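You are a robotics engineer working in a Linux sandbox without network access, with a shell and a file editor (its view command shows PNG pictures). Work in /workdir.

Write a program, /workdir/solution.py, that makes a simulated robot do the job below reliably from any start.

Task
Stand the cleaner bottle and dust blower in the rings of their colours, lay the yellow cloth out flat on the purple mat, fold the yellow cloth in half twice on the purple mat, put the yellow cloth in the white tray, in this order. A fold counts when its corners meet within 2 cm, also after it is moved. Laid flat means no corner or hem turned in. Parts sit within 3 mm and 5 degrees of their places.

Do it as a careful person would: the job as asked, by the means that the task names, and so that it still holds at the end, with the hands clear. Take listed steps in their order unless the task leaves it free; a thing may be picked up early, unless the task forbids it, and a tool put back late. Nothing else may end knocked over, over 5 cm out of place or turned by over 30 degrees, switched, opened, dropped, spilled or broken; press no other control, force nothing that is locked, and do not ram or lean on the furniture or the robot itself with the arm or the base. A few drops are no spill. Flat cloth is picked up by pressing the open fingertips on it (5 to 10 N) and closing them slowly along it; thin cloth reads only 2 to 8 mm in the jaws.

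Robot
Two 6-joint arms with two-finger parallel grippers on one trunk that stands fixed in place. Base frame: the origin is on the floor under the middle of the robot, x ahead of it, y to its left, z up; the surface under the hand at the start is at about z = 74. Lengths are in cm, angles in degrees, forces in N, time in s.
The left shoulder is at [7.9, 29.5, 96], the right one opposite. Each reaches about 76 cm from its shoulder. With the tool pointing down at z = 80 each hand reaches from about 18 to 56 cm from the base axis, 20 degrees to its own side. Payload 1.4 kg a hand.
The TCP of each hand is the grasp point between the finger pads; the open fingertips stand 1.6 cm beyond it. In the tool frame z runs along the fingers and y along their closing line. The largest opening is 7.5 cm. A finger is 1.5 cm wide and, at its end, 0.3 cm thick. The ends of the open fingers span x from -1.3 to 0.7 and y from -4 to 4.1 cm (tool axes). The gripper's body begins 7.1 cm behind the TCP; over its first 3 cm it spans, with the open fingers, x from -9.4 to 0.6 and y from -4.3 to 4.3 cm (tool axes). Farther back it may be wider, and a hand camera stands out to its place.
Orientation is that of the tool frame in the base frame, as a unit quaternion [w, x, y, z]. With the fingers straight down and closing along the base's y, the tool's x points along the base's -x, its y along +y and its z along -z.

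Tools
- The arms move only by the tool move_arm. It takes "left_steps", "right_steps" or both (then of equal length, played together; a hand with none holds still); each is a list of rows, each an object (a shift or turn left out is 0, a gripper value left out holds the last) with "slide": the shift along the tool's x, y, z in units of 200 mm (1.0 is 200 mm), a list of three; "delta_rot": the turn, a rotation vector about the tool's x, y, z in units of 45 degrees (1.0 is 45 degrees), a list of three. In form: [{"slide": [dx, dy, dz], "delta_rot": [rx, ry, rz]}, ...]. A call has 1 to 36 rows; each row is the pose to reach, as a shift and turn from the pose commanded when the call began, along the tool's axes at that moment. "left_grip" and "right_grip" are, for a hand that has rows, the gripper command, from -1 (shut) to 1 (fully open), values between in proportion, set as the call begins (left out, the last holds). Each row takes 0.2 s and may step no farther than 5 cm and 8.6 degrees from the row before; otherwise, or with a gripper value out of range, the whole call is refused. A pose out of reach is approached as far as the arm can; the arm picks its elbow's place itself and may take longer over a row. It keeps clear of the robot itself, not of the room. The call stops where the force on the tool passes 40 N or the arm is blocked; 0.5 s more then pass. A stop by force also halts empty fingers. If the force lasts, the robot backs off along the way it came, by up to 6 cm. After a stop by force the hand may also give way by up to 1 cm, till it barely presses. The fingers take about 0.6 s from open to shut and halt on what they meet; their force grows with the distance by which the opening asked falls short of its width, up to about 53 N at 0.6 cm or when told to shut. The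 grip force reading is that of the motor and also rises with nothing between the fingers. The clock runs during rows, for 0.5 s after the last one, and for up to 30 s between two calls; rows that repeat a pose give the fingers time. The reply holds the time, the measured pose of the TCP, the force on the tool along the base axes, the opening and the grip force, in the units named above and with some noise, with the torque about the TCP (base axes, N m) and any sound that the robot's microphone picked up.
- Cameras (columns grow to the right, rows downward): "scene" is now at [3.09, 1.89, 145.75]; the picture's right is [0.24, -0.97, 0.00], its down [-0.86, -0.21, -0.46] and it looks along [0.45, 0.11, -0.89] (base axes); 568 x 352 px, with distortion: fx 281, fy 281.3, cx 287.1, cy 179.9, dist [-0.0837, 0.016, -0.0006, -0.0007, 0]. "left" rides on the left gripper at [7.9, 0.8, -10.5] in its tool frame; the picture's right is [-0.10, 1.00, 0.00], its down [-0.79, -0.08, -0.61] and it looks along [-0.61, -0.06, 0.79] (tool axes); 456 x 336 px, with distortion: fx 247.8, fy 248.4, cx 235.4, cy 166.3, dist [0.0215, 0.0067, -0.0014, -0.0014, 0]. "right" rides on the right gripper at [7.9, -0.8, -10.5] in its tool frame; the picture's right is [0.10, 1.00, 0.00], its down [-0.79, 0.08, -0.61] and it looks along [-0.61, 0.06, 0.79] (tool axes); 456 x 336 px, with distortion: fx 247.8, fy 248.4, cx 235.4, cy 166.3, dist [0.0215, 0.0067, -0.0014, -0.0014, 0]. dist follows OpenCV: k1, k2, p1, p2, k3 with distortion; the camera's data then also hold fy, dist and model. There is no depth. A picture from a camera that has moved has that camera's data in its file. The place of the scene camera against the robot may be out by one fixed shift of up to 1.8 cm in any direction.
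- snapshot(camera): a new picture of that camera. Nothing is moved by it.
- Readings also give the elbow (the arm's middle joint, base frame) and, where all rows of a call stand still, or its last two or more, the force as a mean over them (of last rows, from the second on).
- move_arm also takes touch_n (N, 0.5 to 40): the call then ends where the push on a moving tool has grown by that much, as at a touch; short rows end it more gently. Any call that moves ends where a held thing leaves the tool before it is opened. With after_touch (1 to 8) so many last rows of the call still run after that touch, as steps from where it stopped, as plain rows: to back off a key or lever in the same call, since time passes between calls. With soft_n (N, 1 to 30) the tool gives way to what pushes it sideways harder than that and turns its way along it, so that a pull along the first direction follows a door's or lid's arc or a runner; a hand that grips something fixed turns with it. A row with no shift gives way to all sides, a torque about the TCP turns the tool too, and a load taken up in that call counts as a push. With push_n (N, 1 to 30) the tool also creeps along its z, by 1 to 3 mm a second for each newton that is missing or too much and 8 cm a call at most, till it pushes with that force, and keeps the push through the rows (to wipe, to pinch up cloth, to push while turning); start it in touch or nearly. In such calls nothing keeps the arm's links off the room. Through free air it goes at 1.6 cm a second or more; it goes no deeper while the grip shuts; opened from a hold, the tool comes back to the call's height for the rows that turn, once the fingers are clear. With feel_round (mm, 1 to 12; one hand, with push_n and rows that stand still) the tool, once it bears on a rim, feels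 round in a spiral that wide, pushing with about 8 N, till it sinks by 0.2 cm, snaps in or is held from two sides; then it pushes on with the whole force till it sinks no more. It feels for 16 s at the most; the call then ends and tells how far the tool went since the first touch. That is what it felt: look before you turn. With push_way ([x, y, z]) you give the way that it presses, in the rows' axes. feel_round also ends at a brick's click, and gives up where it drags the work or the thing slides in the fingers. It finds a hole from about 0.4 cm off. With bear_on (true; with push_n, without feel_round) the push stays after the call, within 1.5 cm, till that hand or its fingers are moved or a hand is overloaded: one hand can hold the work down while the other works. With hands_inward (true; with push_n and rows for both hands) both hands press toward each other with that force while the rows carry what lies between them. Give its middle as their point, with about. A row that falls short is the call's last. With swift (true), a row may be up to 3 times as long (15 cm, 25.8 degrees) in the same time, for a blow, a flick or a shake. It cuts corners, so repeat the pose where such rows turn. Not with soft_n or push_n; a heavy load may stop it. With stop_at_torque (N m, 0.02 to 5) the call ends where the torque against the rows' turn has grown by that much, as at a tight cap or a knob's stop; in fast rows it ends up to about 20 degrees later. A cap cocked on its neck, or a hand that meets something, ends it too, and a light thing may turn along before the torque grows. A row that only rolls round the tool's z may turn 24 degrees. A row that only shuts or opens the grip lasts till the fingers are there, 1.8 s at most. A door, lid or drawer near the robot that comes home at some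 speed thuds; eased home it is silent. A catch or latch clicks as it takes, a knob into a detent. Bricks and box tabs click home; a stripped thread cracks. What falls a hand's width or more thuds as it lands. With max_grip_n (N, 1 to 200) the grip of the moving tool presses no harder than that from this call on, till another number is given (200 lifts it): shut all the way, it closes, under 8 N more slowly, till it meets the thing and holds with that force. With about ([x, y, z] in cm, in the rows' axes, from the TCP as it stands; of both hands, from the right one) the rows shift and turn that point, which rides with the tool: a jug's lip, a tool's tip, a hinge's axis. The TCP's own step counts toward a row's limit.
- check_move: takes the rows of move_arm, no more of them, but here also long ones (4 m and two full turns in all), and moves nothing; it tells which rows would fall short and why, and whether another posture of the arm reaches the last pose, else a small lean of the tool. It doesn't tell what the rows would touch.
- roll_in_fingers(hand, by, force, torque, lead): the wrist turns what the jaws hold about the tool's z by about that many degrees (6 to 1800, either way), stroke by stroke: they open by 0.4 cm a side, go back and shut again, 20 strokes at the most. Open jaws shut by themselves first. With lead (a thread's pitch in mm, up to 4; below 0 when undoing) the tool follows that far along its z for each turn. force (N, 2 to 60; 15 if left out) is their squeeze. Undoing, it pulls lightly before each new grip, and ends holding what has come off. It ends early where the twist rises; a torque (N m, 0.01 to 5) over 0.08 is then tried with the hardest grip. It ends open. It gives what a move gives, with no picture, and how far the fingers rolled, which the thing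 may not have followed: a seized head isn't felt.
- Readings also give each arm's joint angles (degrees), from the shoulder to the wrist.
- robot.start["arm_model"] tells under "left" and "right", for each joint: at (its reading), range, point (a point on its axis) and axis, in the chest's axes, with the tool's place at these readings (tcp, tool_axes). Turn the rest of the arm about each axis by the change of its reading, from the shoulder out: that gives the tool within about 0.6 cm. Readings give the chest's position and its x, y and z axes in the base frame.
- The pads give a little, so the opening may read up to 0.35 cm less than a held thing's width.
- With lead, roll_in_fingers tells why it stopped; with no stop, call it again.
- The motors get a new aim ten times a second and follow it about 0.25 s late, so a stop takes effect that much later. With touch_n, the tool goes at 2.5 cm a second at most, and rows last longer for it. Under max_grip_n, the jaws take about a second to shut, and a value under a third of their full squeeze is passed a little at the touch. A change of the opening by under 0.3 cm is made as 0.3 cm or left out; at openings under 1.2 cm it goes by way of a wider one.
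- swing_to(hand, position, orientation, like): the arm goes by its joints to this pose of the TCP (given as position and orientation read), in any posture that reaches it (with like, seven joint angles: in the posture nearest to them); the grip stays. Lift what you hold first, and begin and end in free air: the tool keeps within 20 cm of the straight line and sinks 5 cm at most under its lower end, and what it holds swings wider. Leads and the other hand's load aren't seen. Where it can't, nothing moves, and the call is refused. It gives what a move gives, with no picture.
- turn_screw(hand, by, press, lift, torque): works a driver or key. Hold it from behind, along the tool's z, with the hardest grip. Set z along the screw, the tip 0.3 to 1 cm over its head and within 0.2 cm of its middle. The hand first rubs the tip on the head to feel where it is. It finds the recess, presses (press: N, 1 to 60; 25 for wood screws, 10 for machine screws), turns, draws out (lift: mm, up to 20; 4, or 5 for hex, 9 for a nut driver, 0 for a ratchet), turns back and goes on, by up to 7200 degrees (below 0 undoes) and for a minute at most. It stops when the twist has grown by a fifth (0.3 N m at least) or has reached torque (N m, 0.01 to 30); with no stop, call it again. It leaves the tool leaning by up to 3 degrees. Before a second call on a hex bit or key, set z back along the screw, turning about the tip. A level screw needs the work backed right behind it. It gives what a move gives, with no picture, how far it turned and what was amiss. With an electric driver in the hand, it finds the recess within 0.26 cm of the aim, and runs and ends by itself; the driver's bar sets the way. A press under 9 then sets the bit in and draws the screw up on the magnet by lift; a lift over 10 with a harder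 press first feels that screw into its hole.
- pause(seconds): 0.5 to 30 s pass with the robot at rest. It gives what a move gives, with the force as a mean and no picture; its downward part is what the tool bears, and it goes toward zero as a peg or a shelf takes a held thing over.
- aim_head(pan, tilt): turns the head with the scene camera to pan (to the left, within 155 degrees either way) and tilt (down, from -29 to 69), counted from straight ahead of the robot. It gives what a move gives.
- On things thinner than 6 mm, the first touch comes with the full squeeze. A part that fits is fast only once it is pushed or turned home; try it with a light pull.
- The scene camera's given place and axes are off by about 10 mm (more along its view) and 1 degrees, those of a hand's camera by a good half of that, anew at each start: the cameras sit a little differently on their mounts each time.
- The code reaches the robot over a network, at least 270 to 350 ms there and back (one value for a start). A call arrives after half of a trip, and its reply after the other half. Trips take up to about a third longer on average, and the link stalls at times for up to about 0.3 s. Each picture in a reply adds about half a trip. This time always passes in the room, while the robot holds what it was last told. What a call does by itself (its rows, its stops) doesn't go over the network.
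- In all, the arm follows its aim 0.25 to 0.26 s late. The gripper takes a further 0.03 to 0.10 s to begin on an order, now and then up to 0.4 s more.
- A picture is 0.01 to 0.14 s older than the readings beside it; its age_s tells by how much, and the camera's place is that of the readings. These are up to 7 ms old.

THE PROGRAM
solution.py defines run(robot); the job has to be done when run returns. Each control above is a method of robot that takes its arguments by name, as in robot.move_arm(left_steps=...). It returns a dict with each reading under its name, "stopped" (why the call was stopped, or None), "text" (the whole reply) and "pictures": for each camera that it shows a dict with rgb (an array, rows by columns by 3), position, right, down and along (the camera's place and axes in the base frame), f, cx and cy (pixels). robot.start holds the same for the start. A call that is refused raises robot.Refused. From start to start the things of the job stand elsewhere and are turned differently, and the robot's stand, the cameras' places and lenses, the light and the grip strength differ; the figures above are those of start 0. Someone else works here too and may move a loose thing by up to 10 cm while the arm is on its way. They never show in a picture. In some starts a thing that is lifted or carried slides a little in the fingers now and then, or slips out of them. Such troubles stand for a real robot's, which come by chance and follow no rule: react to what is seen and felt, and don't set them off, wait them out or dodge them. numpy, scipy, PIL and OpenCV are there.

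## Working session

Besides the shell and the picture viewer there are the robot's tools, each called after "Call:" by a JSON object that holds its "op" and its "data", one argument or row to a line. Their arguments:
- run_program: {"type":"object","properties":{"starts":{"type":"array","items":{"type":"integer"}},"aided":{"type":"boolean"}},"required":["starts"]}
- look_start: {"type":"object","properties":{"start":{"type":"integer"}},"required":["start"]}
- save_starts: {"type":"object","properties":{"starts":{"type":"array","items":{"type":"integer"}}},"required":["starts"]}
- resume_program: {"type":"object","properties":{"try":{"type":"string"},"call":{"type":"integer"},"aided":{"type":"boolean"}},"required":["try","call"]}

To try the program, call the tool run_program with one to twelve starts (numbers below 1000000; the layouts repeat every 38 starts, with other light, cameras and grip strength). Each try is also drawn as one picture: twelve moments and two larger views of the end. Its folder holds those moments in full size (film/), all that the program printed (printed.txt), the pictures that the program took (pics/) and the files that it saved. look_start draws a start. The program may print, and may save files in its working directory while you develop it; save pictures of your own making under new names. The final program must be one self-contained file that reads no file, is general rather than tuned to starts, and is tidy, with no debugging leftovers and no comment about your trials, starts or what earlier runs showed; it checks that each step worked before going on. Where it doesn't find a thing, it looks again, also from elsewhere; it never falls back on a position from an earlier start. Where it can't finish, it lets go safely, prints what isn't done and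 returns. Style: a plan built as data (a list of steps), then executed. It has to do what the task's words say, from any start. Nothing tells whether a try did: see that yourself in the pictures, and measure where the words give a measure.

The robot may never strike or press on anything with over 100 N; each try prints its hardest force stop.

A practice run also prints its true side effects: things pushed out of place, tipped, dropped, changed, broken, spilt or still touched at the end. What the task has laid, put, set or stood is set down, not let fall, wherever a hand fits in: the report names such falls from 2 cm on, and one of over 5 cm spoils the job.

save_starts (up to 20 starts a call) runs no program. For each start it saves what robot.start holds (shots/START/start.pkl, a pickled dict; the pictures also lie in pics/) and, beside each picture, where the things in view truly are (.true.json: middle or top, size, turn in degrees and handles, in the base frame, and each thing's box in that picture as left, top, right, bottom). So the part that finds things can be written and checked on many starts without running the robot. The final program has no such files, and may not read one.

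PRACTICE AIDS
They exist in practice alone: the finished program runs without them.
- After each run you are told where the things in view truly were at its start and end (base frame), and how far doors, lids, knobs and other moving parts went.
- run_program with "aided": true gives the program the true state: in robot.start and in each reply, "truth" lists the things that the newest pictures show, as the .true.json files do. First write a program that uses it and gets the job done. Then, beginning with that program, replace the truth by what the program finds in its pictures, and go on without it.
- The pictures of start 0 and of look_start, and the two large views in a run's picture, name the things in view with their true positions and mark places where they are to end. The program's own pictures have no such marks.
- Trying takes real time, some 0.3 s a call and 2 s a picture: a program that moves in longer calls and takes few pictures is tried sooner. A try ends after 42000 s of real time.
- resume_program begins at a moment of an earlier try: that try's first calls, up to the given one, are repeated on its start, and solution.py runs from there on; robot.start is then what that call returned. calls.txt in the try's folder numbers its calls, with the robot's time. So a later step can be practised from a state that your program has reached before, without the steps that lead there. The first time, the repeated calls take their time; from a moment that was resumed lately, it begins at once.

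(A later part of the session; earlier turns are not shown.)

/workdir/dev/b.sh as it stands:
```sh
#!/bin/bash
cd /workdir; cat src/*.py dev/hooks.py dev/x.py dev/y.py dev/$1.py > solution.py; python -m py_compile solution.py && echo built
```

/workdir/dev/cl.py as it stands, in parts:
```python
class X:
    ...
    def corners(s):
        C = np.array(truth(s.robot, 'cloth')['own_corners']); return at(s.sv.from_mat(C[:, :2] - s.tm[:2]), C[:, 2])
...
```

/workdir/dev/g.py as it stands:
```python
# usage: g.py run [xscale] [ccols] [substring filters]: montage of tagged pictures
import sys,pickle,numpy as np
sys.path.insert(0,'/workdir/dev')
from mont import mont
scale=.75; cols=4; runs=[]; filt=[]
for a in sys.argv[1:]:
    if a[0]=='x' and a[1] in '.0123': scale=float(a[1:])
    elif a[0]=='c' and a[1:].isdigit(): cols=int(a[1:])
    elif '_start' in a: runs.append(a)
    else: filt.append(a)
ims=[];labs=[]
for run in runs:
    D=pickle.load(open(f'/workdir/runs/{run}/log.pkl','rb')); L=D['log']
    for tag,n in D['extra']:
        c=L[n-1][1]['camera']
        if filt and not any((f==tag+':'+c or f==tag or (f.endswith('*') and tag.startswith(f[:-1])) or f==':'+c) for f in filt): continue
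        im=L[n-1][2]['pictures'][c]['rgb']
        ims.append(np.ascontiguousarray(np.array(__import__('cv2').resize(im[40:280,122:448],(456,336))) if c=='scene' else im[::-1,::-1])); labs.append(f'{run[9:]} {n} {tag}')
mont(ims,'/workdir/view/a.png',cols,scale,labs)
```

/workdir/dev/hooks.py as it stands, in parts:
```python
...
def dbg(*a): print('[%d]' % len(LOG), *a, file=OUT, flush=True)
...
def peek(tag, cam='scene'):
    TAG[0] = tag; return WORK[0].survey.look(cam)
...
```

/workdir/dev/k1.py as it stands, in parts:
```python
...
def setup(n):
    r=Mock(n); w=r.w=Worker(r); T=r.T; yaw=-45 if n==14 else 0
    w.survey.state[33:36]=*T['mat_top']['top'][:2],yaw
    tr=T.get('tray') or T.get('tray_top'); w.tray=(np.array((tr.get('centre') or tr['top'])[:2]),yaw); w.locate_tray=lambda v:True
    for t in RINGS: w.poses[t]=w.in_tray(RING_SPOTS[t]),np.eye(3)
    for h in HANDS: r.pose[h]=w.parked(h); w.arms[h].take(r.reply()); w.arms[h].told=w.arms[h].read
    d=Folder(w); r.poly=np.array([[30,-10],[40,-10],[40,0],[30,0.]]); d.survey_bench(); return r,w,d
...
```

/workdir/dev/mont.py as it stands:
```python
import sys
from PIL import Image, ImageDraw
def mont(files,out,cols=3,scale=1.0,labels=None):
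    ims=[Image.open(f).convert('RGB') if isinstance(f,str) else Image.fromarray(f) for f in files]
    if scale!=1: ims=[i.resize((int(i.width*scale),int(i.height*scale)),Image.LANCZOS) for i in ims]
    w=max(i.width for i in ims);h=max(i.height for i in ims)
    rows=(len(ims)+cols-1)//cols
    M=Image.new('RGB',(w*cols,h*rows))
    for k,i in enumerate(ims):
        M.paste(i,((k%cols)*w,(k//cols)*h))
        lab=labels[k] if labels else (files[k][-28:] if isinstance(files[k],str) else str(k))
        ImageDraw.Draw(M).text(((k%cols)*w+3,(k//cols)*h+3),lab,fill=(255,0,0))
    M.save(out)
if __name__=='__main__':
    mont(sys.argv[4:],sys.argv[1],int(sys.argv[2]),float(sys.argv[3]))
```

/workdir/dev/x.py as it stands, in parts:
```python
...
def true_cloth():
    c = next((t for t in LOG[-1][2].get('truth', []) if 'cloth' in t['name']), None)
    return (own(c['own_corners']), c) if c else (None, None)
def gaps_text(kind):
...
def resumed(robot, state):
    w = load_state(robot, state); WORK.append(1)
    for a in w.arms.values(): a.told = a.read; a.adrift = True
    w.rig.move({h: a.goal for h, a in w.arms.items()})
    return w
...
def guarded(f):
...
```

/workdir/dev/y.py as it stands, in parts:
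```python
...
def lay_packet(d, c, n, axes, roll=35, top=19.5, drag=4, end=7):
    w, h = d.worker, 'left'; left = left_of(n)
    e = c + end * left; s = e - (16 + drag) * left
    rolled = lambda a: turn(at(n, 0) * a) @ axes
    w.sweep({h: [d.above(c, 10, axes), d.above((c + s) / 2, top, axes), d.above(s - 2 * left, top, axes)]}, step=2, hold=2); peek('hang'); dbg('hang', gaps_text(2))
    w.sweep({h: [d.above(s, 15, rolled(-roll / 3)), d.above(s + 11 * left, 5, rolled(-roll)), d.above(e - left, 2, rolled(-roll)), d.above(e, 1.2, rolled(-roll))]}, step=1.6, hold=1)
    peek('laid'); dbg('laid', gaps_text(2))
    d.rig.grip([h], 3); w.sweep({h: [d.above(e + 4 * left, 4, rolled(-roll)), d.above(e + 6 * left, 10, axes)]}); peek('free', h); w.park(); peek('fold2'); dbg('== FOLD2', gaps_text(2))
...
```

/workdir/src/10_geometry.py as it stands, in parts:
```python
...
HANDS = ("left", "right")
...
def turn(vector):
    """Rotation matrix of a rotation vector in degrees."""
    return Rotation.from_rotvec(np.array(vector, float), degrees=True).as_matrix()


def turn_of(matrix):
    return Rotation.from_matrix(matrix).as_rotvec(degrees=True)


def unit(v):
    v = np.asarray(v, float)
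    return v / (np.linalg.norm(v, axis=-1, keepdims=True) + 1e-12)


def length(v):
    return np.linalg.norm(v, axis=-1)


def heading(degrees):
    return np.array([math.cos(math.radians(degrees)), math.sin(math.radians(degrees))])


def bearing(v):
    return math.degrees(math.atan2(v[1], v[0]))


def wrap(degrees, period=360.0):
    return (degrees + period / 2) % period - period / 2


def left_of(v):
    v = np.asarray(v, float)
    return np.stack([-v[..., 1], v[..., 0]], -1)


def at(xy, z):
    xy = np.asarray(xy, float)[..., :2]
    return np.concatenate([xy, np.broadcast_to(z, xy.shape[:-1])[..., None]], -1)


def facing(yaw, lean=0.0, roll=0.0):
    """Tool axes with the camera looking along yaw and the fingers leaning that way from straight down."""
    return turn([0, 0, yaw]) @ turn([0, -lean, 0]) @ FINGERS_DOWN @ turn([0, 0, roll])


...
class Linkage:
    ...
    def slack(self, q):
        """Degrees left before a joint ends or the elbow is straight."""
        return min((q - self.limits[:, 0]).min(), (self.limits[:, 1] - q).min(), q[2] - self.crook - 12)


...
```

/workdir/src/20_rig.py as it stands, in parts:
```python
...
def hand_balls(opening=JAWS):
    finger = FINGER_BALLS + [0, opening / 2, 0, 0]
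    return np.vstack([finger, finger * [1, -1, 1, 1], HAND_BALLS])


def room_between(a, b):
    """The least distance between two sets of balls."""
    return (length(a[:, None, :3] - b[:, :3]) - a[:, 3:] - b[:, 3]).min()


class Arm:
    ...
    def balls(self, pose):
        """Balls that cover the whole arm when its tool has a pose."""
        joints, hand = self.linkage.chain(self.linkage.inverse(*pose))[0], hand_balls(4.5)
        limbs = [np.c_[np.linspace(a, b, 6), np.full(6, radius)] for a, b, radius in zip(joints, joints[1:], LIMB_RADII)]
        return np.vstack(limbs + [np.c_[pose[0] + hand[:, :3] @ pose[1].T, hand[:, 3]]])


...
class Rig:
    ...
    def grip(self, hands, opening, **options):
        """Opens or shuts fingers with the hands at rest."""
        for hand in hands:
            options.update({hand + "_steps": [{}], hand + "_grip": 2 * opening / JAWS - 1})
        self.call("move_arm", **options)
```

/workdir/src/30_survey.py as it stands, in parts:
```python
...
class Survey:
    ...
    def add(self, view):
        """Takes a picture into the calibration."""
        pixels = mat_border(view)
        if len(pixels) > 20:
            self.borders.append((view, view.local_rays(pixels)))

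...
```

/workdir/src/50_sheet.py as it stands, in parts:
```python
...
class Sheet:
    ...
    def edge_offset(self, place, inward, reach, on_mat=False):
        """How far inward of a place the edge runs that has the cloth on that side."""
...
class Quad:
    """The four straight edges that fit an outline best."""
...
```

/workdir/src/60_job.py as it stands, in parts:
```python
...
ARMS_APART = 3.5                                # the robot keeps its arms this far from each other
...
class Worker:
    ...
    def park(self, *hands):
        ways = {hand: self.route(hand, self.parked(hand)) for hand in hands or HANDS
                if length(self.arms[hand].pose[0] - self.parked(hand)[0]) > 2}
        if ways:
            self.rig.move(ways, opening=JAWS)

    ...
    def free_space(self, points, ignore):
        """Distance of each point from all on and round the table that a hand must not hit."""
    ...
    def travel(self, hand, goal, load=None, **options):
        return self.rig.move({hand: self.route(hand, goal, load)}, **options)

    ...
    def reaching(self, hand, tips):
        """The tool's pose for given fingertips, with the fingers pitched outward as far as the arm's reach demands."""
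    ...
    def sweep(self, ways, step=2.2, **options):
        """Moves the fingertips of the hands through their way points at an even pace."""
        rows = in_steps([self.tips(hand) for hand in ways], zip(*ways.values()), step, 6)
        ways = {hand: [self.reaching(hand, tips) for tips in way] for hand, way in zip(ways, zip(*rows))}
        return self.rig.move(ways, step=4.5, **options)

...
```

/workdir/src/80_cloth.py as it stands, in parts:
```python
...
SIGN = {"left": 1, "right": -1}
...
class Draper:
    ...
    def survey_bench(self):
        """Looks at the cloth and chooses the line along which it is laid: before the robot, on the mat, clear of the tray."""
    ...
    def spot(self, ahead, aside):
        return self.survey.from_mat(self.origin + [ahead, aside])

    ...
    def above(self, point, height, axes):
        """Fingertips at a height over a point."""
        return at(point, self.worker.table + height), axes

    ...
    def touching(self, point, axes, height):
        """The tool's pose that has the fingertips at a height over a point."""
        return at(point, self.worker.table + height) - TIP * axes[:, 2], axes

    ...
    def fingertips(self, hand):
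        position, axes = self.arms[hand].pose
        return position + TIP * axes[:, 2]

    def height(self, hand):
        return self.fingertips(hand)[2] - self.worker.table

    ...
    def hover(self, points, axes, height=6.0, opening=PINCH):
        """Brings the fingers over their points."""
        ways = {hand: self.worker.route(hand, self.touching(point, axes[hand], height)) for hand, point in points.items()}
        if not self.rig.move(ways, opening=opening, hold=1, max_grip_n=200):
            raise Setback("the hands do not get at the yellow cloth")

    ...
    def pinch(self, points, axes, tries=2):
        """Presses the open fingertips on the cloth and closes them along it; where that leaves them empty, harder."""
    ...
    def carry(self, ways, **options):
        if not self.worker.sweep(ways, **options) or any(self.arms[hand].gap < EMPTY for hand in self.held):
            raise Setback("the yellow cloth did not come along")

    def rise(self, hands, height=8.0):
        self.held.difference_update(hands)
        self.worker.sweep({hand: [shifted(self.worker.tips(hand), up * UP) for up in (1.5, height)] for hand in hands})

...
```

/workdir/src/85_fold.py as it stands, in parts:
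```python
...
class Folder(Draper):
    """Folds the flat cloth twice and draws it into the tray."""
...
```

```bash
cd /workdir && grep -v "^\[[0-9]*\]   <" runs/076_start0/dbg.txt | cut -c1-190; python dev/g.py 076_start0 x.55 c7
```

```text
[1] -- fold_away () t=354
[3]    lying flat sides [35.8 35.3 35.4 36. ] ragged 0.5 blunt 0.4 mid [42.3  0.2] yaw 1
[10]    pinched left [43.4 16.5] yaw -90 lean 8 gap 0.23 right [ 43.8 -16.1] yaw 90 lean 8 gap 0.26
[12]    carried max 37.26 (0.1 -18.5 7.2) (1.2 16.8 5.2) (-0.1 18.7 5.1) (-1.3 -16.9 4.0)
[14]    carried max 37.51 (-1.5 -17.0 0.5) (2.1 -18.7 0.4) (-0.2 17.0 0.1) (-0.4 18.7 0.1)
[18]    lying folded sides [19.6 35.4 17.5 37.6] ragged 1.6 blunt 2.1 mid [41.8 -0.2] yaw 1
[18] == rough1 max 3.98  L 1.71 (-0.2 1.7 0.0) R 3.98 (3.6 -1.7 0.0)
[25]    pull left 0.00 0.00 past 0.00 right 0.00 0.00 past 0.00 max 3.98  L 1.71 (-0.2 1.7 0.0) R 3.98 (3.6 -1.7 0.0)
[27]    pull left 0.08 0.00 past 0.08 right 0.13 -0.01 past 0.14 max 3.98  L 1.71 (-0.2 1.7 0.0) R 3.98 (3.6 -1.7 0.0)
[29]    pull left 0.16 0.02 past 0.14 right 0.20 0.04 past 0.16 max 3.98  L 1.71 (-0.2 1.7 0.0) R 3.98 (3.6 -1.7 0.0)
[31]    pull left 0.86 0.55 past 0.30 right 0.93 0.74 past 0.05 max 3.28  L 1.71 (0.2 1.7 0.0) R 3.28 (2.8 -1.7 0.1)
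[33]    pull left 1.44 0.65 past 0.71 right 1.47 1.27 past 0.05 max 2.86  L 1.92 (0.9 1.7 0.0) R 2.86 (2.3 -1.7 0.0)
[35]    pull left 1.45 0.65 past 0.72 right 2.13 2.03 past -0.07 max 2.27  L 1.79 (0.8 1.6 0.0) R 2.27 (-1.6 1.6 0.2)
[37]    pull left 1.46 0.64 past 0.75 right 2.63 2.57 past -0.10 max 1.81  L 1.62 (0.8 1.4 0.1) R 1.81 (-1.1 1.4 0.3)
[39]    pull left 1.46 0.64 past 0.74 right 3.37 3.38 past -0.15 max 1.32  L 1.31 (0.7 1.1 0.1) R 1.32 (-0.2 1.2 0.5)
[41]    pull left 1.45 0.63 past 0.74 right 3.99 3.45 past 0.39 max 1.32  L 1.07 (0.7 0.8 0.1) R 1.32 (0.5 1.0 0.7)
[43]    pull left 1.45 0.65 past 0.72 right 4.65 3.51 past 1.00 max 1.53  L 0.79 (0.6 0.5 0.1) R 1.53 (1.2 0.8 0.5)
[50]    lying folded sides [18.3 35.6 17.6 36.3] ragged 0.6 blunt 0.8 mid [43.4 -0.3] yaw 5
[50] == FOLD1 max 1.40  L 0.79 (0.6 0.5 0.1) R 1.40 (1.1 0.7 0.5)
[50] -- fold_across () t=436
[51]    lying folded sides [18.3 35.6 17.6 36.3] ragged 0.6 blunt 0.8 mid [43.4 -0.3] yaw 5
[58]    pinched left [51.1  0.4] yaw 4 lean 8 gap 0.22
[60]    carried max 32.55 (1.9 -15.5 0.9) (0.8 -16.5 0.5) (-0.7 16.0 0.3) (-2.0 16.0 0.1)
[68]    carried max 6.18 (2.2 -2.2 3.9) (-0.6 3.3 3.5) (-2.8 1.1 3.3) (1.2 -2.1 1.5)
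[70]    carried max 7.40 (-3.2 2.2 2.6) (1.5 -0.5 1.5) (1.6 -2.9 0.2) (0.1 1.3 0.1)
[74]    lying folded twice sides [15.4 18.4 18.3 20.8] ragged 2.4 blunt 2.1 mid [45.6 -0.4] yaw 14
[74] == FOLD2 max 7.37 (-3.1 2.2 2.7) (1.4 -0.6 1.4) (1.5 -2.9 0.2) (0.2 1.3 0.1)
[74]   !! SETBACK the yellow cloth does not lie folded twice on the mat lying<lying<fold_across<g
[74] TROUBLE the yellow cloth does not lie folded twice on the mat
[75] == END t=482
```

View /workdir/view/a.png

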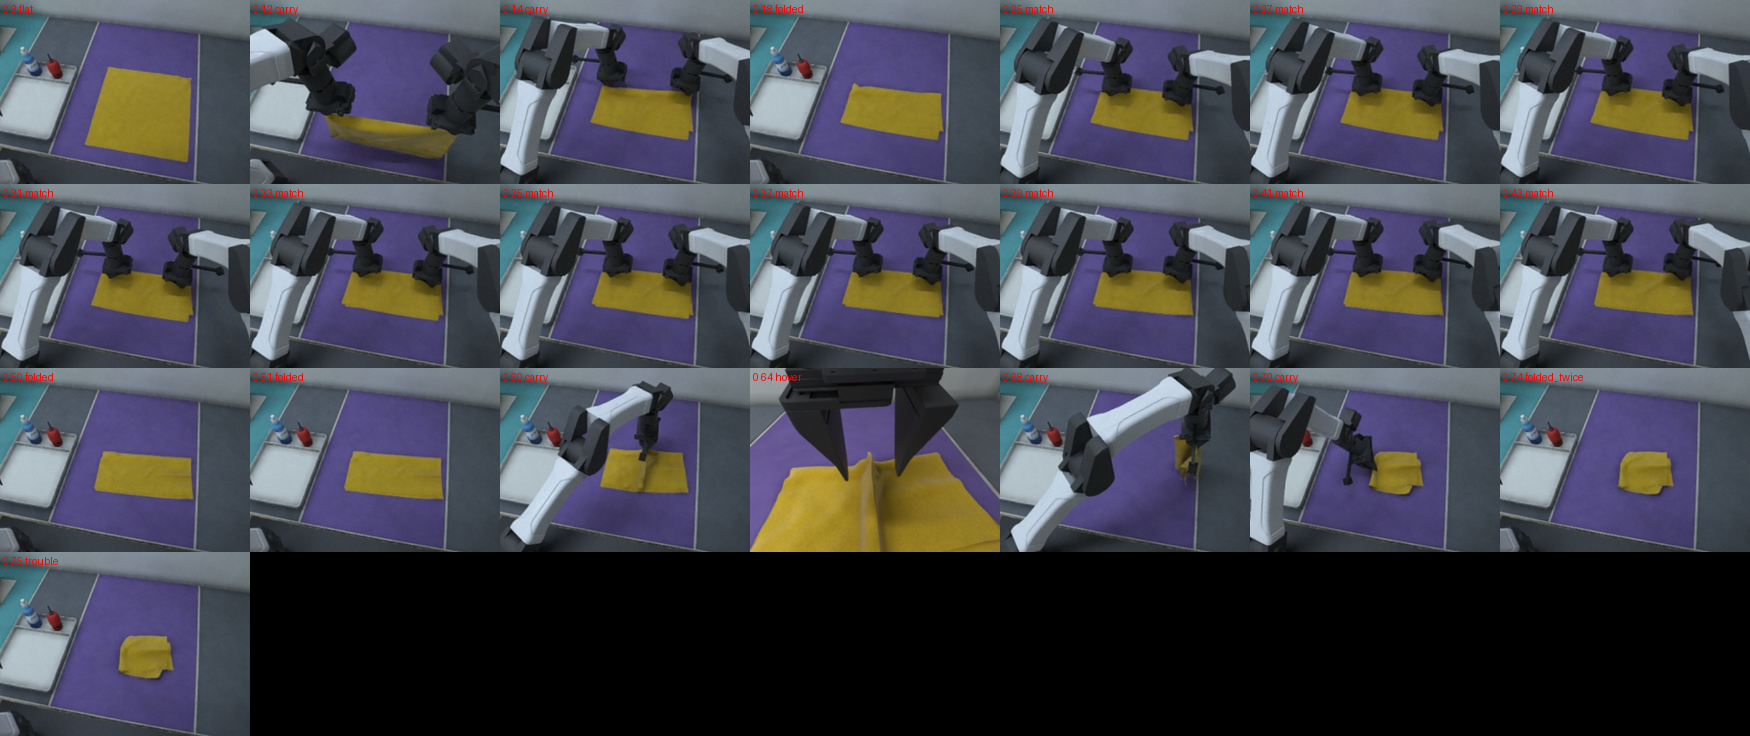

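```bash
cd /workdir && python - <<'EOF'
import pickle
for run,a,b in (('076_start0',56,71),('074_start0',94,101)):
    L=pickle.load(open(f'runs/{run}/log.pkl','rb'))['log']
    print(run,[(i+1,L[i][2].get('left_finger_gap')) for i in range(a,b) if L[i][0]=='move_arm'])
EOF
grep -h "ridge gap" runs/06*/dbg.txt runs/07*/dbg.txt; grep -c . runs/076_start0/calls.txt; sed -n '218,221p' runs/076_start0/calls.txt | cut -c1-100
cat >> dev/y.py <<'EOF'
def corner_list(d):
    C = true_cloth()[0]; return ' '.join('(%.1f %.1f %.1f)' % tuple(p) for p in C)
def ridge2(d, lift=11, inset=1.2, spine_open=4, sink=3, opening=7.5, tip=0.9, share=0.47, eye=True, roll=35, pull=0):
    w = d.worker; q = Quad(d.survey_bench(), 0); dbg('strip', corner_list(d), gaps_text(1))
    spine, axes = q.corners[1:3].mean(0), facing(bearing(q.ahead), 8); inward = unit(q.corners[[0, 3]].mean(0) - spine); P = spine + inset * inward
    if eye: w.travel('right', d.touching(spine + 17.5 * inward - 14 * q.left, facing(60, 20), 6), opening=7.5)
    def look(tag):
        peek(tag); dbg(tag, corner_list(d), 'gap', d.arms['left'].gap)
        if eye: peek(tag, 'right')
    d.hover({'left': P}, {'left': axes}, 4, spine_open); d.pinch({'left': P}, {'left': axes})
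    d.carry({'left': [d.above(P + pull * inward, lift, axes)]}, step=1.5); look('up')
    d.carry({'left': [d.above(P + pull * inward, lift - sink, axes)]}, step=1.5); d.rig.grip(['left'], 4.5); d.rise(['left'], 5); look('free')
    if eye: w.park('right')
    c = spine + (17.5 * share + pull / 2) * inward
    d.hover({'left': c}, {'left': axes}, 10, opening=opening); peek('over', 'left')
    w.sweep({'left': [d.above(c, tip, axes)]}, step=1.5, exact=True); peek('around', 'left'); dbg('h %.2f' % d.height('left'))
    d.rig.grip(['left'], 0); peek('shut', 'left'); peek('shut'); dbg('shut', corner_list(d), 'gap', d.arms['left'].gap)
    lay_packet(d, c, -inward, axes, roll)
EOF
cat > dev/e48.py <<'EOF'
def go(robot):
    w = resumed(robot, '018_start0/stood'); d = Folder(w); ridge2(d)
run = guarded(go)
EOF
dev/b.sh e48
```

```text
076_start0 [(57, 0.22), (58, 0.22), (59, 0.22), (61, 4.54), (62, 4.54), (63, 5.03), (65, 5.03), (66, 0.29), (67, 0.29), (69, 0.29), (71, 2.99)]
074_start0 [(95, 4.94), (96, 0.34), (97, 0.34), (98, 0.34), (100, 0.34)]
[8] ridge gap 0.26
[20] ridge gap 0.3
[37] ridge gap 0.28
[49] ridge gap 0.14
244
218 435.9 s move_arm
219 436.2 s snapshot
220 436.8 s snapshot
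221 441.3 s move_arm
built
```

Call:
{"op": "resume_program", "data": {
  "try": "076_start0",
  "call": 219,
  "aided": true
}}

```text
start 0: the program ran to its end; ended at 495 s after 35 calls; force stops 0; side effects: none; picture: runs/077_start0/film.png
truly, at the start (base frame, cm): blue screen cleaner bottle middle [42.9, 16.1, 81.2], turned -69.0 degrees; red dust blower middle [60.9, 7.5, 80.4], turned 2.0 degrees; yellow cloth middle [43.9, -23.8, 75.8], its own corners [[37.6, -19.3, 74.1], [36.0, -30.8, 74.1], [51.3, -24.1, 74.1], [43.5, -15.6, 74.5]], 25% lying open; purple mat top [54.6, 8.6, 74.0], turned -90.0 degrees; white tray top [36.8, 46.9, 74.4], turned -90.0 degrees; white tray middle [40.6, 46.9, 75.8], turned -90.0 degrees
truly, at the end (base frame, cm): blue screen cleaner bottle middle [53.0, 51.9, 81.6], turned -22.0 degrees; red dust blower middle [53.1, 42.1, 80.8], turned 39.0 degrees; yellow cloth middle [47.9, 6.2, 74.8], its own corners [[44.2, -3.7, 74.1], [40.5, -3.7, 74.1], [39.8, -3.7, 74.6], [40.3, -1.7, 74.9]], 25% lying open; purple mat top [54.6, 8.6, 74.0], turned -90.0 degrees; white tray top [36.8, 46.9, 74.4], turned -90.0 degrees; white tray middle [40.6, 46.9, 75.8], turned -90.0 degrees
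```

```bash
cd /workdir && grep -v "^\[[0-9]*\]   <" runs/077_start0/dbg.txt | cut -c1-190; python dev/g.py 077_start0 x.7 c6 up free over around shut hang laid fold2
```

```text
[2] strip (34.3 21.1 0.2) (33.7 20.6 0.1) (36.0 -15.1 0.4) (37.1 -14.4 0.9) max 1.40  L 0.79 (0.6 0.5 0.1) R 1.40 (1.1 0.7 0.5)
[10]    pinched left [51.1  0.3] yaw 4 lean 8 gap 0.19
[12] up (38.5 16.8 0.3) (37.2 16.6 0.1) (39.8 -11.0 0.5) (40.9 -10.0 0.8) gap 0.19
[17] free (38.4 16.8 0.3) (37.2 16.6 0.1) (39.8 -11.0 0.5) (40.9 -10.0 0.9) gap 4.48
[23] h 1.32
[26] shut (38.0 15.8 0.3) (37.0 15.7 0.1) (39.8 -11.0 0.5) (40.8 -9.2 0.7) gap 0.41
[28] hang max 4.96 (0.8 -1.4 6.5) (0.2 3.1 4.5) (-0.3 -0.5 4.2) (-0.7 -1.1 4.2)
[30] laid max 4.43 (-0.8 1.6 1.0) (-1.4 -0.6 0.6) (-0.7 -0.6 0.1) (3.0 -0.5 0.1)
[35] == FOLD2 max 4.46 (-0.9 1.5 0.9) (-1.4 -0.5 0.6) (-0.7 -0.5 0.1) (3.0 -0.5 0.1)
[35] == END t=494
```

View /workdir/view/a.png

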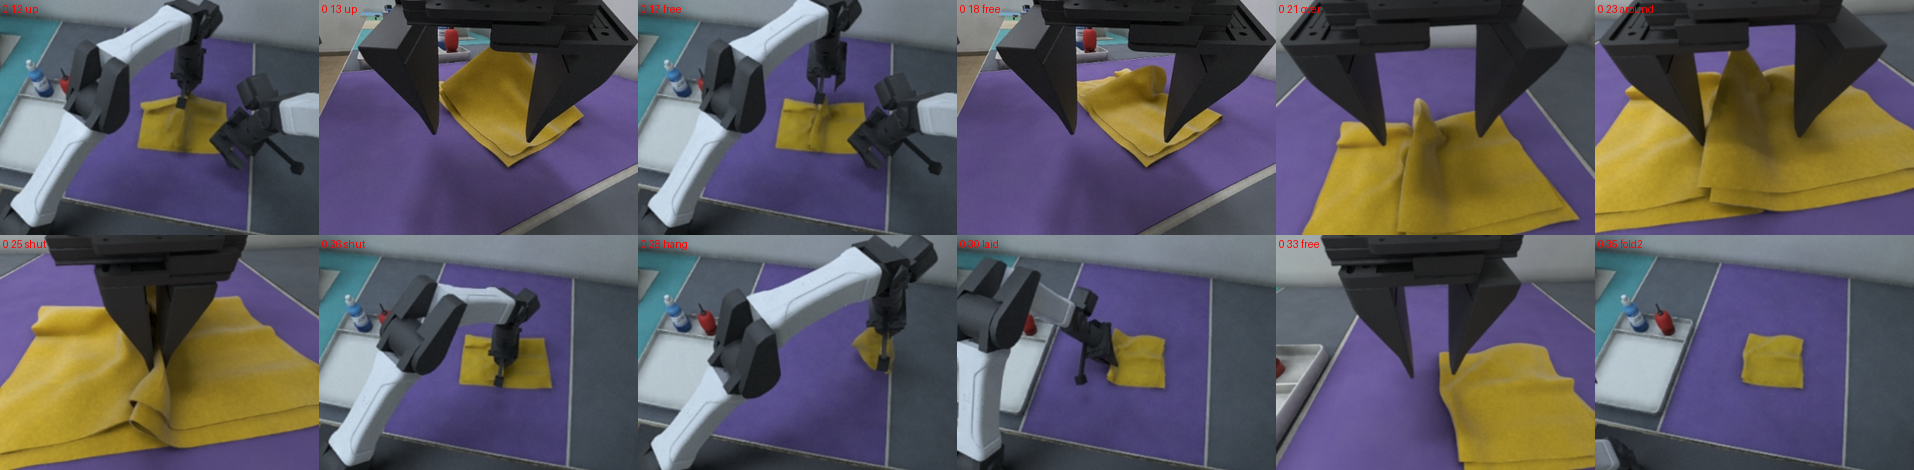

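```bash
cd /workdir && cat dev/k2.py | cut -c1-230
```

```text
import sys
exec(open('/workdir/dev/k1.py').read().split("if __name__")[0])
r,w,d=setup(int(sys.argv[1]))
print(w.survey.mat_middle,d.spot(0,0),d.near,d.tray_side)
def axes_for(inward,way,lean,roll):
    along=way*left_of(inward)
    return turn(at(left_of(inward),0)*-roll)@facing(bearing(along),lean)
for beta in (0,-20,-45,-70,-90,-110,-135,-160,-180):
    out=[]
    for c in ((41,0),(45,0)):
        u=heading(beta); v=left_of(u)
        if v[1]<-0.01: v=-v
        opts={}
        for h,s in SIGN.items():
            opts[h]=[]
            for way in (1,-1):
                for lean in (-30,-15,0,15,30,42):
                    ax=axes_for(s*u,way,lean,8)
                    P=[d.touching(d.spot(*c)-s*7.3*u+k*v,ax,z) for k,z in ((0,0),(-12,20),(6,0))]
                    m=min(min(w.arms[h].slack(p)/4 for p in P),3)
                    if m>1: opts[h].append((m,way,lean,[w.arms[h].balls(p) for p in P],wrap(bearing(way*left_of(s*u)))))
        best=[(min(a[0],b[0],*(room_between(x,y)-ARMS_APART for x,y in zip(a[3],b[3])))-0.004*(abs(a[2])+abs(b[2])),a[4],a[2],b[4],b[2]) for a in opts['left'] for b in opts['right']]
        out.append('%5.1f L %4.0f/%3.0f R %4.0f/%3.0f'%max(best) if best else 'none')
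    print('%4d'%beta,' | '.join(out))
```

```bash
cd /workdir && cat > dev/k3.py <<'EOF'
import sys
exec(open('/workdir/dev/k1.py').read().split("if __name__")[0])
r,w,d=setup(int(sys.argv[1]))
print(w.survey.mat_middle,d.spot(0,0),d.near,d.tray_side)
for beta in (0,-15,-30,-45,-135,-150,-165,-180):
  out=[]
  for c,tw in (((43,0),(0,)),((43,0),(0,20,-20)),((43,0),(0,20,-20,40,-40))):
    u=heading(beta); v=left_of(u)
    if v[1]<-0.01: v=-v
    far='right' if u[0]>0 else 'left'
    opts={}
    for h,s in SIGN.items():
        opts[h]=[]
        for way in (0,180):
          for twist in (tw if h==far else tw[:3]):
            for lean in (-25,-12,0,12,24,34,42):
                ax=facing(beta+way+twist,lean); p=d.spot(*c)-s*7.3*u
                P=[d.touching(p,ax,0),w.reaching(h,d.above(p-13*v,20,ax)),w.reaching(h,d.above(p+7*v,0,ax))]
                bl=hand_balls(); pts=np.vstack([q[0]+bl[:,:3]@q[1].T for q in P])
                m=min(min(w.arms[h].slack(q)/4 for q in P),3,(w.free_space(pts,None)-np.tile(bl[:,3],3)).min())
                pitch=max(length(turn_of(ax.T@q[1])) for q in P)
                if m>0.7: opts[h].append((m,wrap(beta+way+twist),lean,[w.arms[h].balls(q) for q in P],0.003*abs(lean)+0.01*abs(twist)+0.01*pitch,pitch))
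    best=[(min(a[0],b[0],1.5,*(room_between(x,y)-ARMS_APART for x,y in zip(a[3],b[3])))-a[4]-b[4],min(room_between(x,y)-ARMS_APART for x,y in zip(a[3],b[3])),a[1],a[2],a[5],b[1],b[2],b[5]) for a in opts['left'] for b in opts['right']]
    out.append('%4.1f/%4.1f L %4.0f/%3.0f p%2.0f R %4.0f/%3.0f p%2.0f'%max(best) if best else 'none')
  print('%4d'%beta,' | '.join(out),flush=True)
EOF
cat dev/k1.py | head -20 | cut -c1-200; timeout 500 python dev/k3.py 0
```

```text
import sys
src=open('/workdir/dev/mock.py').read().split("for n in sys.argv")[0]; exec(src)
def setup(n):
    r=Mock(n); w=r.w=Worker(r); T=r.T; yaw=-45 if n==14 else 0
    w.survey.state[33:36]=*T['mat_top']['top'][:2],yaw
    tr=T.get('tray') or T.get('tray_top'); w.tray=(np.array((tr.get('centre') or tr['top'])[:2]),yaw); w.locate_tray=lambda v:True
    for t in RINGS: w.poses[t]=w.in_tray(RING_SPOTS[t]),np.eye(3)
    for h in HANDS: r.pose[h]=w.parked(h); w.arms[h].take(r.reply()); w.arms[h].told=w.arms[h].read
    d=Folder(w); r.poly=np.array([[30,-10],[40,-10],[40,0],[30,0.]]); d.survey_bench(); return r,w,d
if __name__=='__main__':
  r,w,d=setup(int(sys.argv[1]))
  print(w.survey.mat_middle,d.spot(0,0),d.near,d.tray_side)
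  for beta in (0,-20,-35,-45,-60,-90,-120,-135,-145,-160,-180):
    out=[]
    for c in ((40,0),(44,0),(48,0),(44,-6),(44,6)):
        u=heading(beta); P={h:d.spot(*c)-s*7.3*u for h,s in SIGN.items()}
        m,ax=d.pair_postures(P,{'left':u,'right':-u},twists=(0,))
        f=lambda a:'%4.0f/%3.0f'%(wrap(bearing(a[:2,1])-90), math.degrees(math.asin(a[:2,2]@heading(bearing(a[:2,1])-90))))
        out.append('%5.1f %s %s'%(m,f(ax['left']),f(ax['right'])))
    print('%4d'%beta,' | '.join(out))
[54.6  8.6] [0.01 4.1 ] 19.990000000000002 29.999999999999996
   0 -3.4/-3.1 L    0/ 42 p 0 R    0/ 24 p 7 | -2.6/-2.0 L  -20/ 42 p 0 R   20/ 34 p 0 |  0.7/ 2.1 L  -20/ 42 p 0 R   40/ 34 p 0
 -15 -3.5/-3.2 L  -15/ 42 p 0 R  -15/ 34 p 4 | -2.6/-2.0 L  -35/ 42 p 0 R    5/ 34 p 0 |  0.7/ 2.1 L  -35/ 42 p 0 R   25/ 34 p 0
 -30 -3.7/-3.4 L  -30/ 42 p 0 R  -30/ 24 p10 |  0.2/ 0.8 L  -30/ 42 p 0 R  130/ 12 p15 |  0.9/ 1.9 L  -30/ 24 p 0 R  -70/-25 p10
 -45  1.2/ 1.9 L  -45/ 42 p 0 R  135/ 12 p12 |  1.2/ 1.9 L  -45/ 42 p 0 R  135/ 12 p12 |  1.2/ 1.9 L  -45/ 42 p 0 R  135/ 12 p12
-135  0.5/ 1.0 L   45/-12 p34 R   45/ 42 p 0 |  0.9/ 1.5 L -115/ 34 p26 R   45/ 24 p 0 |  0.9/ 1.5 L -115/ 34 p26 R   45/ 24 p 0
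-150 -2.6/-2.2 L   30/  0 p32 R   30/ 42 p 0 |  0.1/ 0.8 L -130/ 12 p28 R   30/ 42 p 0 |  0.6/ 1.5 L   70/-25 p24 R   30/ 34 p 0
-165 -4.8/-4.4 L   15/ 24 p19 R   15/ 34 p 0 | -2.4/-1.6 L   -5/ 12 p25 R   35/ 42 p 0 |  0.6/ 2.0 L  -25/ 34 p 3 R   35/ 42 p 0
-180 -3.9/-3.6 L    0/ 24 p15 R    0/ 42 p 0 | -2.4/-1.6 L  -20/ 12 p23 R   20/ 42 p 0 |  0.7/ 2.1 L  -40/ 34 p 1 R   20/ 42 p 0
```

```bash
cd /workdir && cat > dev/k3.py <<'EOF'
import sys
exec(open('/workdir/dev/k1.py').read().split("if __name__")[0])
r,w,d=setup(int(sys.argv[1])); X=float(sys.argv[2])
def ax(tw,lean,roll): return turn([roll,0,0])@facing(tw,lean)
def check(h,P):
    bl=hand_balls(); pts=np.vstack([q[0]+bl[:,:3]@q[1].T for q in P])
    return min(min(w.arms[h].slack(q)/4 for q in P),(w.free_space(pts,None)-np.tile(bl[:,3],len(P))).min())
for S,O,sg in (('left','right',1),('right','left',-1)):
  for otw,olean,oroll in ((0,35,0),(0,42,0),(15,35,0),(15,42,0)):
    a=ax(sg*otw,olean,sg*oroll); p=d.spot(X-14.3,0)
    PO=[d.touching(p,a,0.8),w.reaching(O,d.above(p+[0,-13],19,a)),w.reaching(O,d.above(p+[0,7],1.5,a))]; BO=[w.arms[O].balls(q) for q in PO]; res=[]
    for tw in (0,-15,-30):
      for roll in (0,-20,-30,-40,-50):
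        best=None
        for lean in (-20,-10,0,10,20,30,40):
            b=ax(sg*tw,lean,sg*roll); p=d.spot(X,0)
            PS=[w.reaching(S,d.above(p+[0,y],z,b)) for y,z in ((0,7),(-13,21),(7,2))]
            room=[room_between(w.arms[S].balls(q),B)-ARMS_APART for q,B in zip(PS,BO)]
            e=(min(min(room),check(S,PS)),lean,room,max(length(turn_of(b.T@q[1])) for q in PS))
            if best is None or e[0]>best[0]: best=e
        res.append('%4.1f/%3d'%best[:2])
    print(S,'O tw %d lean %d m %.1f'%(otw,olean,check(O,PO)),' '.join(x+(' |' if i%5==4 else '') for i,x in enumerate(res)),flush=True)
EOF
timeout 500 python dev/k3.py 0 51
```

```text
left O tw 0 lean 35 m 3.0 -2.7/-20 -0.6/-20  0.7/-20  1.8/-20  2.2/-20 | -3.8/-20 -1.4/-10 -0.2/-10  1.2/  0  2.0/-10 | -3.1/ 10 -0.3/  0  1.4/  0  2.3/  0  2.7/  0 |
left O tw 0 lean 42 m 2.4 -2.0/-20  0.7/-20  1.5/-20  2.1/-10  2.2/-20 | -2.3/-20 -0.2/-10  0.8/-10  2.1/  0  2.7/  0 | -1.7/ 10  0.6/  0  2.1/  0  2.3/  0  2.9/ 10 |
left O tw 15 lean 35 m 3.5 -2.6/-20  0.1/-20  1.5/-20  1.9/-10  2.2/-20 | -1.6/-20  0.7/-20  2.1/-20  2.0/-20  2.1/  0 | -2.2/  0  0.7/  0  2.0/  0  2.3/  0  2.7/  0 |
left O tw 15 lean 42 m 2.9 -1.5/-20  1.5/-20  2.0/-20  2.1/-10  2.4/  0 | -0.3/-20  1.8/-20  2.3/-10  2.5/  0  2.8/  0 | -0.2/  0  2.1/-10  2.5/  0  2.3/  0  3.4/ 10 |
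right O tw 0 lean 35 m 3.0 -4.3/ 20 -1.6/-20  0.6/-20  2.0/-20  2.1/-20 | -5.0/-20 -0.8/-20  0.5/-20  1.4/-10  1.9/-20 | -3.4/ 40 -0.7/ 10  0.5/ 10  1.3/ 10  2.2/ 10 |
right O tw 0 lean 42 m 2.4 -3.6/-20 -0.5/-20  1.4/-20  2.0/-20  2.1/-20 | -3.6/-20 -0.3/-20  0.5/-20  1.5/-10  2.0/  0 | -2.7/ 20 -0.4/ 10  1.3/ 10  2.0/ 10  2.9/ 10 |
right O tw 15 lean 35 m 3.5 -4.1/-20 -1.1/-20  0.9/-20  2.0/-20  2.1/-20 | -4.2/-20 -0.5/-20  1.6/-20  2.2/-10  2.0/  0 | -3.2/ 10  0.4/-20  1.8/-10  2.3/  0  2.3/  0 |
right O tw 15 lean 42 m 2.9 -2.7/-20  0.2/-20  1.8/-20  2.0/-20  2.2/  0 | -2.8/-20  0.8/-20  2.2/-20  2.2/-10  2.0/  0 | -1.8/ 10  1.4/-10  2.0/  0  2.6/ 10  3.4/ 10 |
```

```bash
cd /workdir && cat >> dev/y.py <<'EOF'
def two_fold(d, lift=7.5, feed=10.5, inside=3.0, opening=5.5, tip=0.8, roll=45, olean=38, oroll=20, top=17, end=7, watch=True):
    w = d.worker; q = Quad(d.survey_bench(), 0); dbg('strip', corner_list(d), gaps_text(1))
    spine, mouth = q.corners[1:3].mean(0), q.corners[[0, 3]].mean(0); n = unit(spine - mouth); left = left_of(n); P = spine - 1.2 * n
    rolled = lambda axes, a: turn(at(n, 0) * -a) @ axes
    A = facing(bearing(n), 8); S = rolled(facing(bearing(n) - 8, 4), roll); O = facing(bearing(n) + 8, olean)
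    def look(tag, *cams):
        peek(tag); dbg(tag, corner_list(d), 'gaps', d.arms['left'].gap, d.arms['right'].gap, gaps_text(2)[:9])
        for c in cams: peek(tag, c)
    d.hover({'left': P}, {'left': A}, 4); d.pinch({'left': P}, {'left': A})
    d.carry({'left': [d.above(P, 5, A), d.above(P, lift, S)]}, step=1.5); look('up')
    sheet = d.sheet(height=0.4); shift = np.mean([sheet.edge_offset(mouth + k * left + 1.5 * n, n, 4) for k in (-7, 7)]) + 1.5; dbg('mouth moved %.1f' % shift)
    Q = mouth + (shift + inside) * n
    d.hover({'right': Q - 3 * n}, {'right': O}, 4.5, opening); peek('over', 'right')
    w.sweep({'right': [d.above(Q, tip, O)]}, step=1.2, exact=True); peek('around', 'right'); dbg('h %.2f' % d.height('right'), d.fingertips('right')[:2] - Q)
    d.carry({'left': [d.above(P - 1.0 * n, feed, S)]}, step=1); peek('fed', 'right')
    d.rig.grip(['right'], 0); d.held.add('right'); look('shut', 'right')
    span = 14.5 - (inside - 2); c = (P + Q) / 2; e = c + end * left
    def st(*L): return {'left': [d.above(e - k * left + span / 2 * n, z + up, S) for k, z, up, r in L], 'right': [d.above(e - k * left - span / 2 * n, z, rolled(O, r)) for k, z, up, r in L]}
    d.carry(st((7, 8, 4, 0), (13.5, top, 2, 0), (21, top, 2, 0)), step=2, hold=2); look('hang', 'right')
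    d.carry(st((19, top - 4, 2, 0), (10, 4.5, 1.5, oroll), (2, 2, 0.5, oroll), (0, 1.4, 0, oroll)), step=1.6, hold=1); look('laid', 'right')
    d.rig.grip(HANDS, 3); d.held.clear(); w.sweep(st((-4, 2.5, 1.5, oroll), (-6, 9, 1, 0))); peek('free', 'right'); w.park(); peek('fold2'); dbg('== FOLD2', gaps_text(2))
EOF
cat > dev/e48.py <<'EOF'
def go(robot):
    w = resumed(robot, '018_start0/stood'); d = Folder(w); two_fold(d)
run = guarded(go)
EOF
dev/b.sh e48
```

```text
built
```

Call:
{"op": "resume_program", "data": {
  "try": "076_start0",
  "call": 219,
  "aided": true
}}

```text
start 0: the program ran to its end; ended at 492 s after 32 calls; force stops 0; side effects: none; picture: runs/078_start0/film.png
truly, at the start (base frame, cm): blue screen cleaner bottle middle [42.9, 16.1, 81.2], turned -69.0 degrees; red dust blower middle [60.9, 7.5, 80.4], turned 2.0 degrees; yellow cloth middle [43.9, -23.8, 75.8], its own corners [[37.6, -19.3, 74.1], [36.0, -30.8, 74.1], [51.3, -24.1, 74.1], [43.5, -15.6, 74.5]], 25% lying open; purple mat top [54.6, 8.6, 74.0], turned -90.0 degrees; white tray top [36.8, 46.9, 74.4], turned -90.0 degrees; white tray middle [40.6, 46.9, 75.8], turned -90.0 degrees
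truly, at the end (base frame, cm): blue screen cleaner bottle middle [53.0, 51.9, 81.6], turned -22.0 degrees; red dust blower middle [53.1, 42.1, 80.8], turned 39.0 degrees; yellow cloth middle [45.0, 4.9, 74.7], its own corners [[37.0, -2.6, 74.1], [36.6, -3.3, 74.3], [36.1, -4.4, 74.8], [37.4, -0.8, 75.1]], 26% lying open; purple mat top [54.6, 8.6, 74.0], turned -90.0 degrees; white tray top [36.8, 46.9, 74.4], turned -90.0 degrees; white tray middle [40.6, 46.9, 75.8], turned -90.0 degrees; red-taped hard disk middle [37.6, 74.8, 79.6], turned -90.0 degrees
```

```bash
cd /workdir && grep -v "^\[[0-9]*\]   <" runs/078_start0/dbg.txt | cut -c1-190; python dev/g.py 078_start0 x.7 c6 up free over around fed shut hang laid fold2
```

```text
[2] strip (34.3 21.1 0.2) (33.7 20.6 0.1) (36.0 -15.1 0.4) (37.1 -14.4 0.9) max 1.40  L 0.79 (0.6 0.5 0.1) R 1.40 (1.1 0.7 0.5)
[9]    pinched left [51.1  0.3] yaw 4 lean 8 gap 0.23
[11] up (37.1 19.1 0.3) (35.7 19.0 0.1) (38.3 -12.9 0.6) (39.4 -11.4 0.7) gaps 0.23 7.48 max 32.04
[12] mouth moved 2.0
[14]    margin right -0.4 at [39.45  3.38 74.8 ]
[16] h 0.75 [-0.18 -0.21]
[20] shut (37.7 17.1 0.3) (36.7 17.4 0.1) (38.9 -10.8 0.6) (38.7 -7.2 0.6) gaps 0.23 0.37 max 28.32
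[21]    margin right -0.8 at [38.59  3.32 82.  ]
[23] hang (36.8 -8.2 3.0) (37.4 -11.0 2.4) (37.2 -12.3 2.0) (38.5 -12.7 6.0) gaps 0.23 0.37 max 5.67 
[24]    margin right -5.6 at [38.11 10.31 75.4 ]
[26] laid (35.8 -2.7 0.1) (35.4 -3.3 0.3) (34.9 -4.4 0.8) (36.3 -0.7 1.1) gaps 0.23 0.36 max 3.97 
[28]    margin left -1.4 at [51.44 13.23 76.7 ]
[28]    margin right -3.2 at [37.83 14.3  76.5 ]
[32] == FOLD2 max 3.84 (0.6 2.0 1.1) (-0.7 -1.6 0.8) (-0.2 -0.5 0.3) (0.2 0.2 0.1)
[32] == END t=492
```

View /workdir/view/a.png

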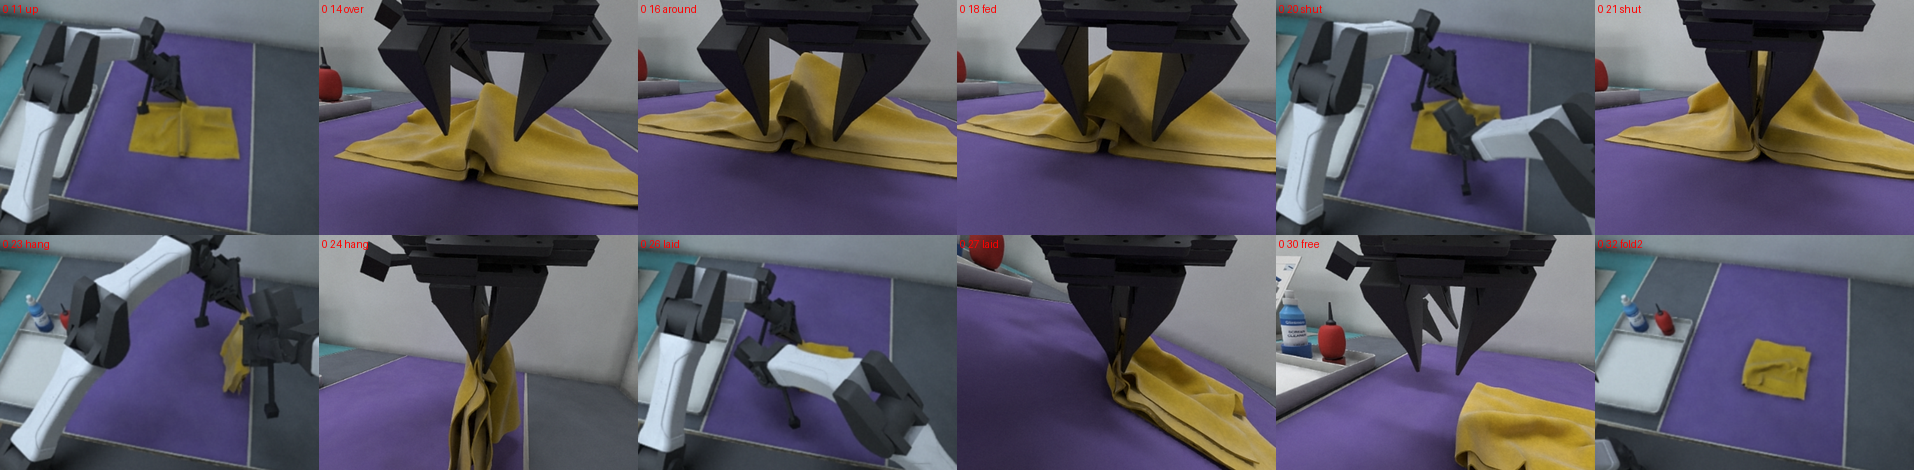

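```bash
cd /workdir && python - <<'EOF'
p='dev/y.py'; s=open(p).read()
s=s.replace("top=17, end=7, watch=True):","top=17, end=7, lean_to=1.5, pull=0):").replace("d.above(P, lift, S)]}, step=1.5)","d.above(P + lean_to * left + pull * n, lift, S)]}, step=1.5)")
s=s.replace("d.carry({'left': [d.above(P - 1.0 * n, feed, S)]}, step=1); peek('fed', 'right')","dbg('around', corner_list(d)); d.carry({'left': [d.above(P + (pull - 0.5) * n + lean_to * left, feed, S)]}, step=1); peek('fed', 'right'); dbg('fed', corner_list(d))")
open(p,'w').write(s)
EOF
cat > dev/e48.py <<'EOF'
def go(robot):
    w = resumed(robot, '018_start0/stood'); d = Folder(w); two_fold(d, lift=8.5, feed=11.5, inside=1.8, opening=4, tip=1.0, oroll=10)
run = guarded(go)
EOF
dev/b.sh e48
```

```text
built
```

Call:
{"op": "resume_program", "data": {
  "try": "076_start0",
  "call": 219,
  "aided": true
}}

```text
start 0: the program ran to its end; ended at 492 s after 32 calls; force stops 0; side effects: none; picture: runs/079_start0/film.png
truly, at the start (base frame, cm): blue screen cleaner bottle middle [42.9, 16.1, 81.2], turned -69.0 degrees; red dust blower middle [60.9, 7.5, 80.4], turned 2.0 degrees; yellow cloth middle [43.9, -23.8, 75.8], its own corners [[37.6, -19.3, 74.1], [36.0, -30.8, 74.1], [51.3, -24.1, 74.1], [43.5, -15.6, 74.5]], 25% lying open; purple mat top [54.6, 8.6, 74.0], turned -90.0 degrees; white tray top [36.8, 46.9, 74.4], turned -90.0 degrees; white tray middle [40.6, 46.9, 75.8], turned -90.0 degrees
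truly, at the end (base frame, cm): blue screen cleaner bottle middle [53.0, 51.9, 81.6], turned -22.0 degrees; red dust blower middle [53.1, 42.1, 80.8], turned 39.0 degrees; yellow cloth middle [45.0, 5.2, 74.9], its own corners [[36.1, -1.4, 74.1], [36.8, -1.6, 74.2], [35.1, -3.1, 74.2], [35.6, -0.2, 74.9]], 26% lying open; purple mat top [54.6, 8.6, 74.0], turned -90.0 degrees; white tray top [36.8, 46.9, 74.4], turned -90.0 degrees; white tray middle [40.6, 46.9, 75.8], turned -90.0 degrees; red-taped hard disk middle [37.6, 74.8, 79.6], turned -90.0 degrees
```

```bash
cd /workdir && grep -v "^\[[0-9]*\]   <" runs/079_start0/dbg.txt | cut -c1-190; python dev/g.py 079_start0 x.7 c6 up free over around fed shut hang laid fold2
```

```text
[2] strip (34.3 21.1 0.2) (33.7 20.6 0.1) (36.0 -15.1 0.4) (37.1 -14.4 0.9) max 1.40  L 0.79 (0.6 0.5 0.1) R 1.40 (1.1 0.7 0.5)
[9]    pinched left [51.1  0.3] yaw 4 lean 8 gap 0.23
[11] up (36.5 19.1 0.3) (35.2 18.9 0.1) (39.7 -11.7 0.6) (40.6 -9.9 0.7) gaps 0.23 7.48 max 31.00
[12] mouth moved 2.4
[16] h 0.88 [ 0.05 -0.2 ]
[16] around (36.5 18.9 0.3) (35.2 18.8 0.1) (39.7 -11.7 0.6) (40.6 -9.9 0.7)
[18] fed (38.3 17.4 0.3) (37.0 17.3 0.1) (40.9 -10.3 0.6) (41.8 -8.3 0.7)
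[20] shut (38.4 17.3 0.3) (37.1 17.1 0.1) (40.9 -10.1 0.6) (41.7 -7.7 0.7) gaps 0.23 0.25 max 27.54
[23] hang (36.0 -9.6 4.4) (36.8 -9.8 4.3) (37.0 -10.2 3.6) (37.6 -11.8 7.4) gaps 0.23 0.25 max 4.17 
[24]    margin right -3.3 at [37.16 10.24 75.4 ]
[26] laid (34.9 -1.4 0.1) (35.6 -1.6 0.2) (33.9 -3.1 0.2) (34.7 0.2 0.8) gaps 0.23 0.25 max 3.45 
[28]    margin right -0.7 at [36.81 15.23 79.75]
[32] == FOLD2 max 3.02 (-0.3 1.4 0.9) (0.9 -0.0 0.2) (-0.8 -1.5 0.2) (0.2 0.2 0.1)
[32] == END t=492
```

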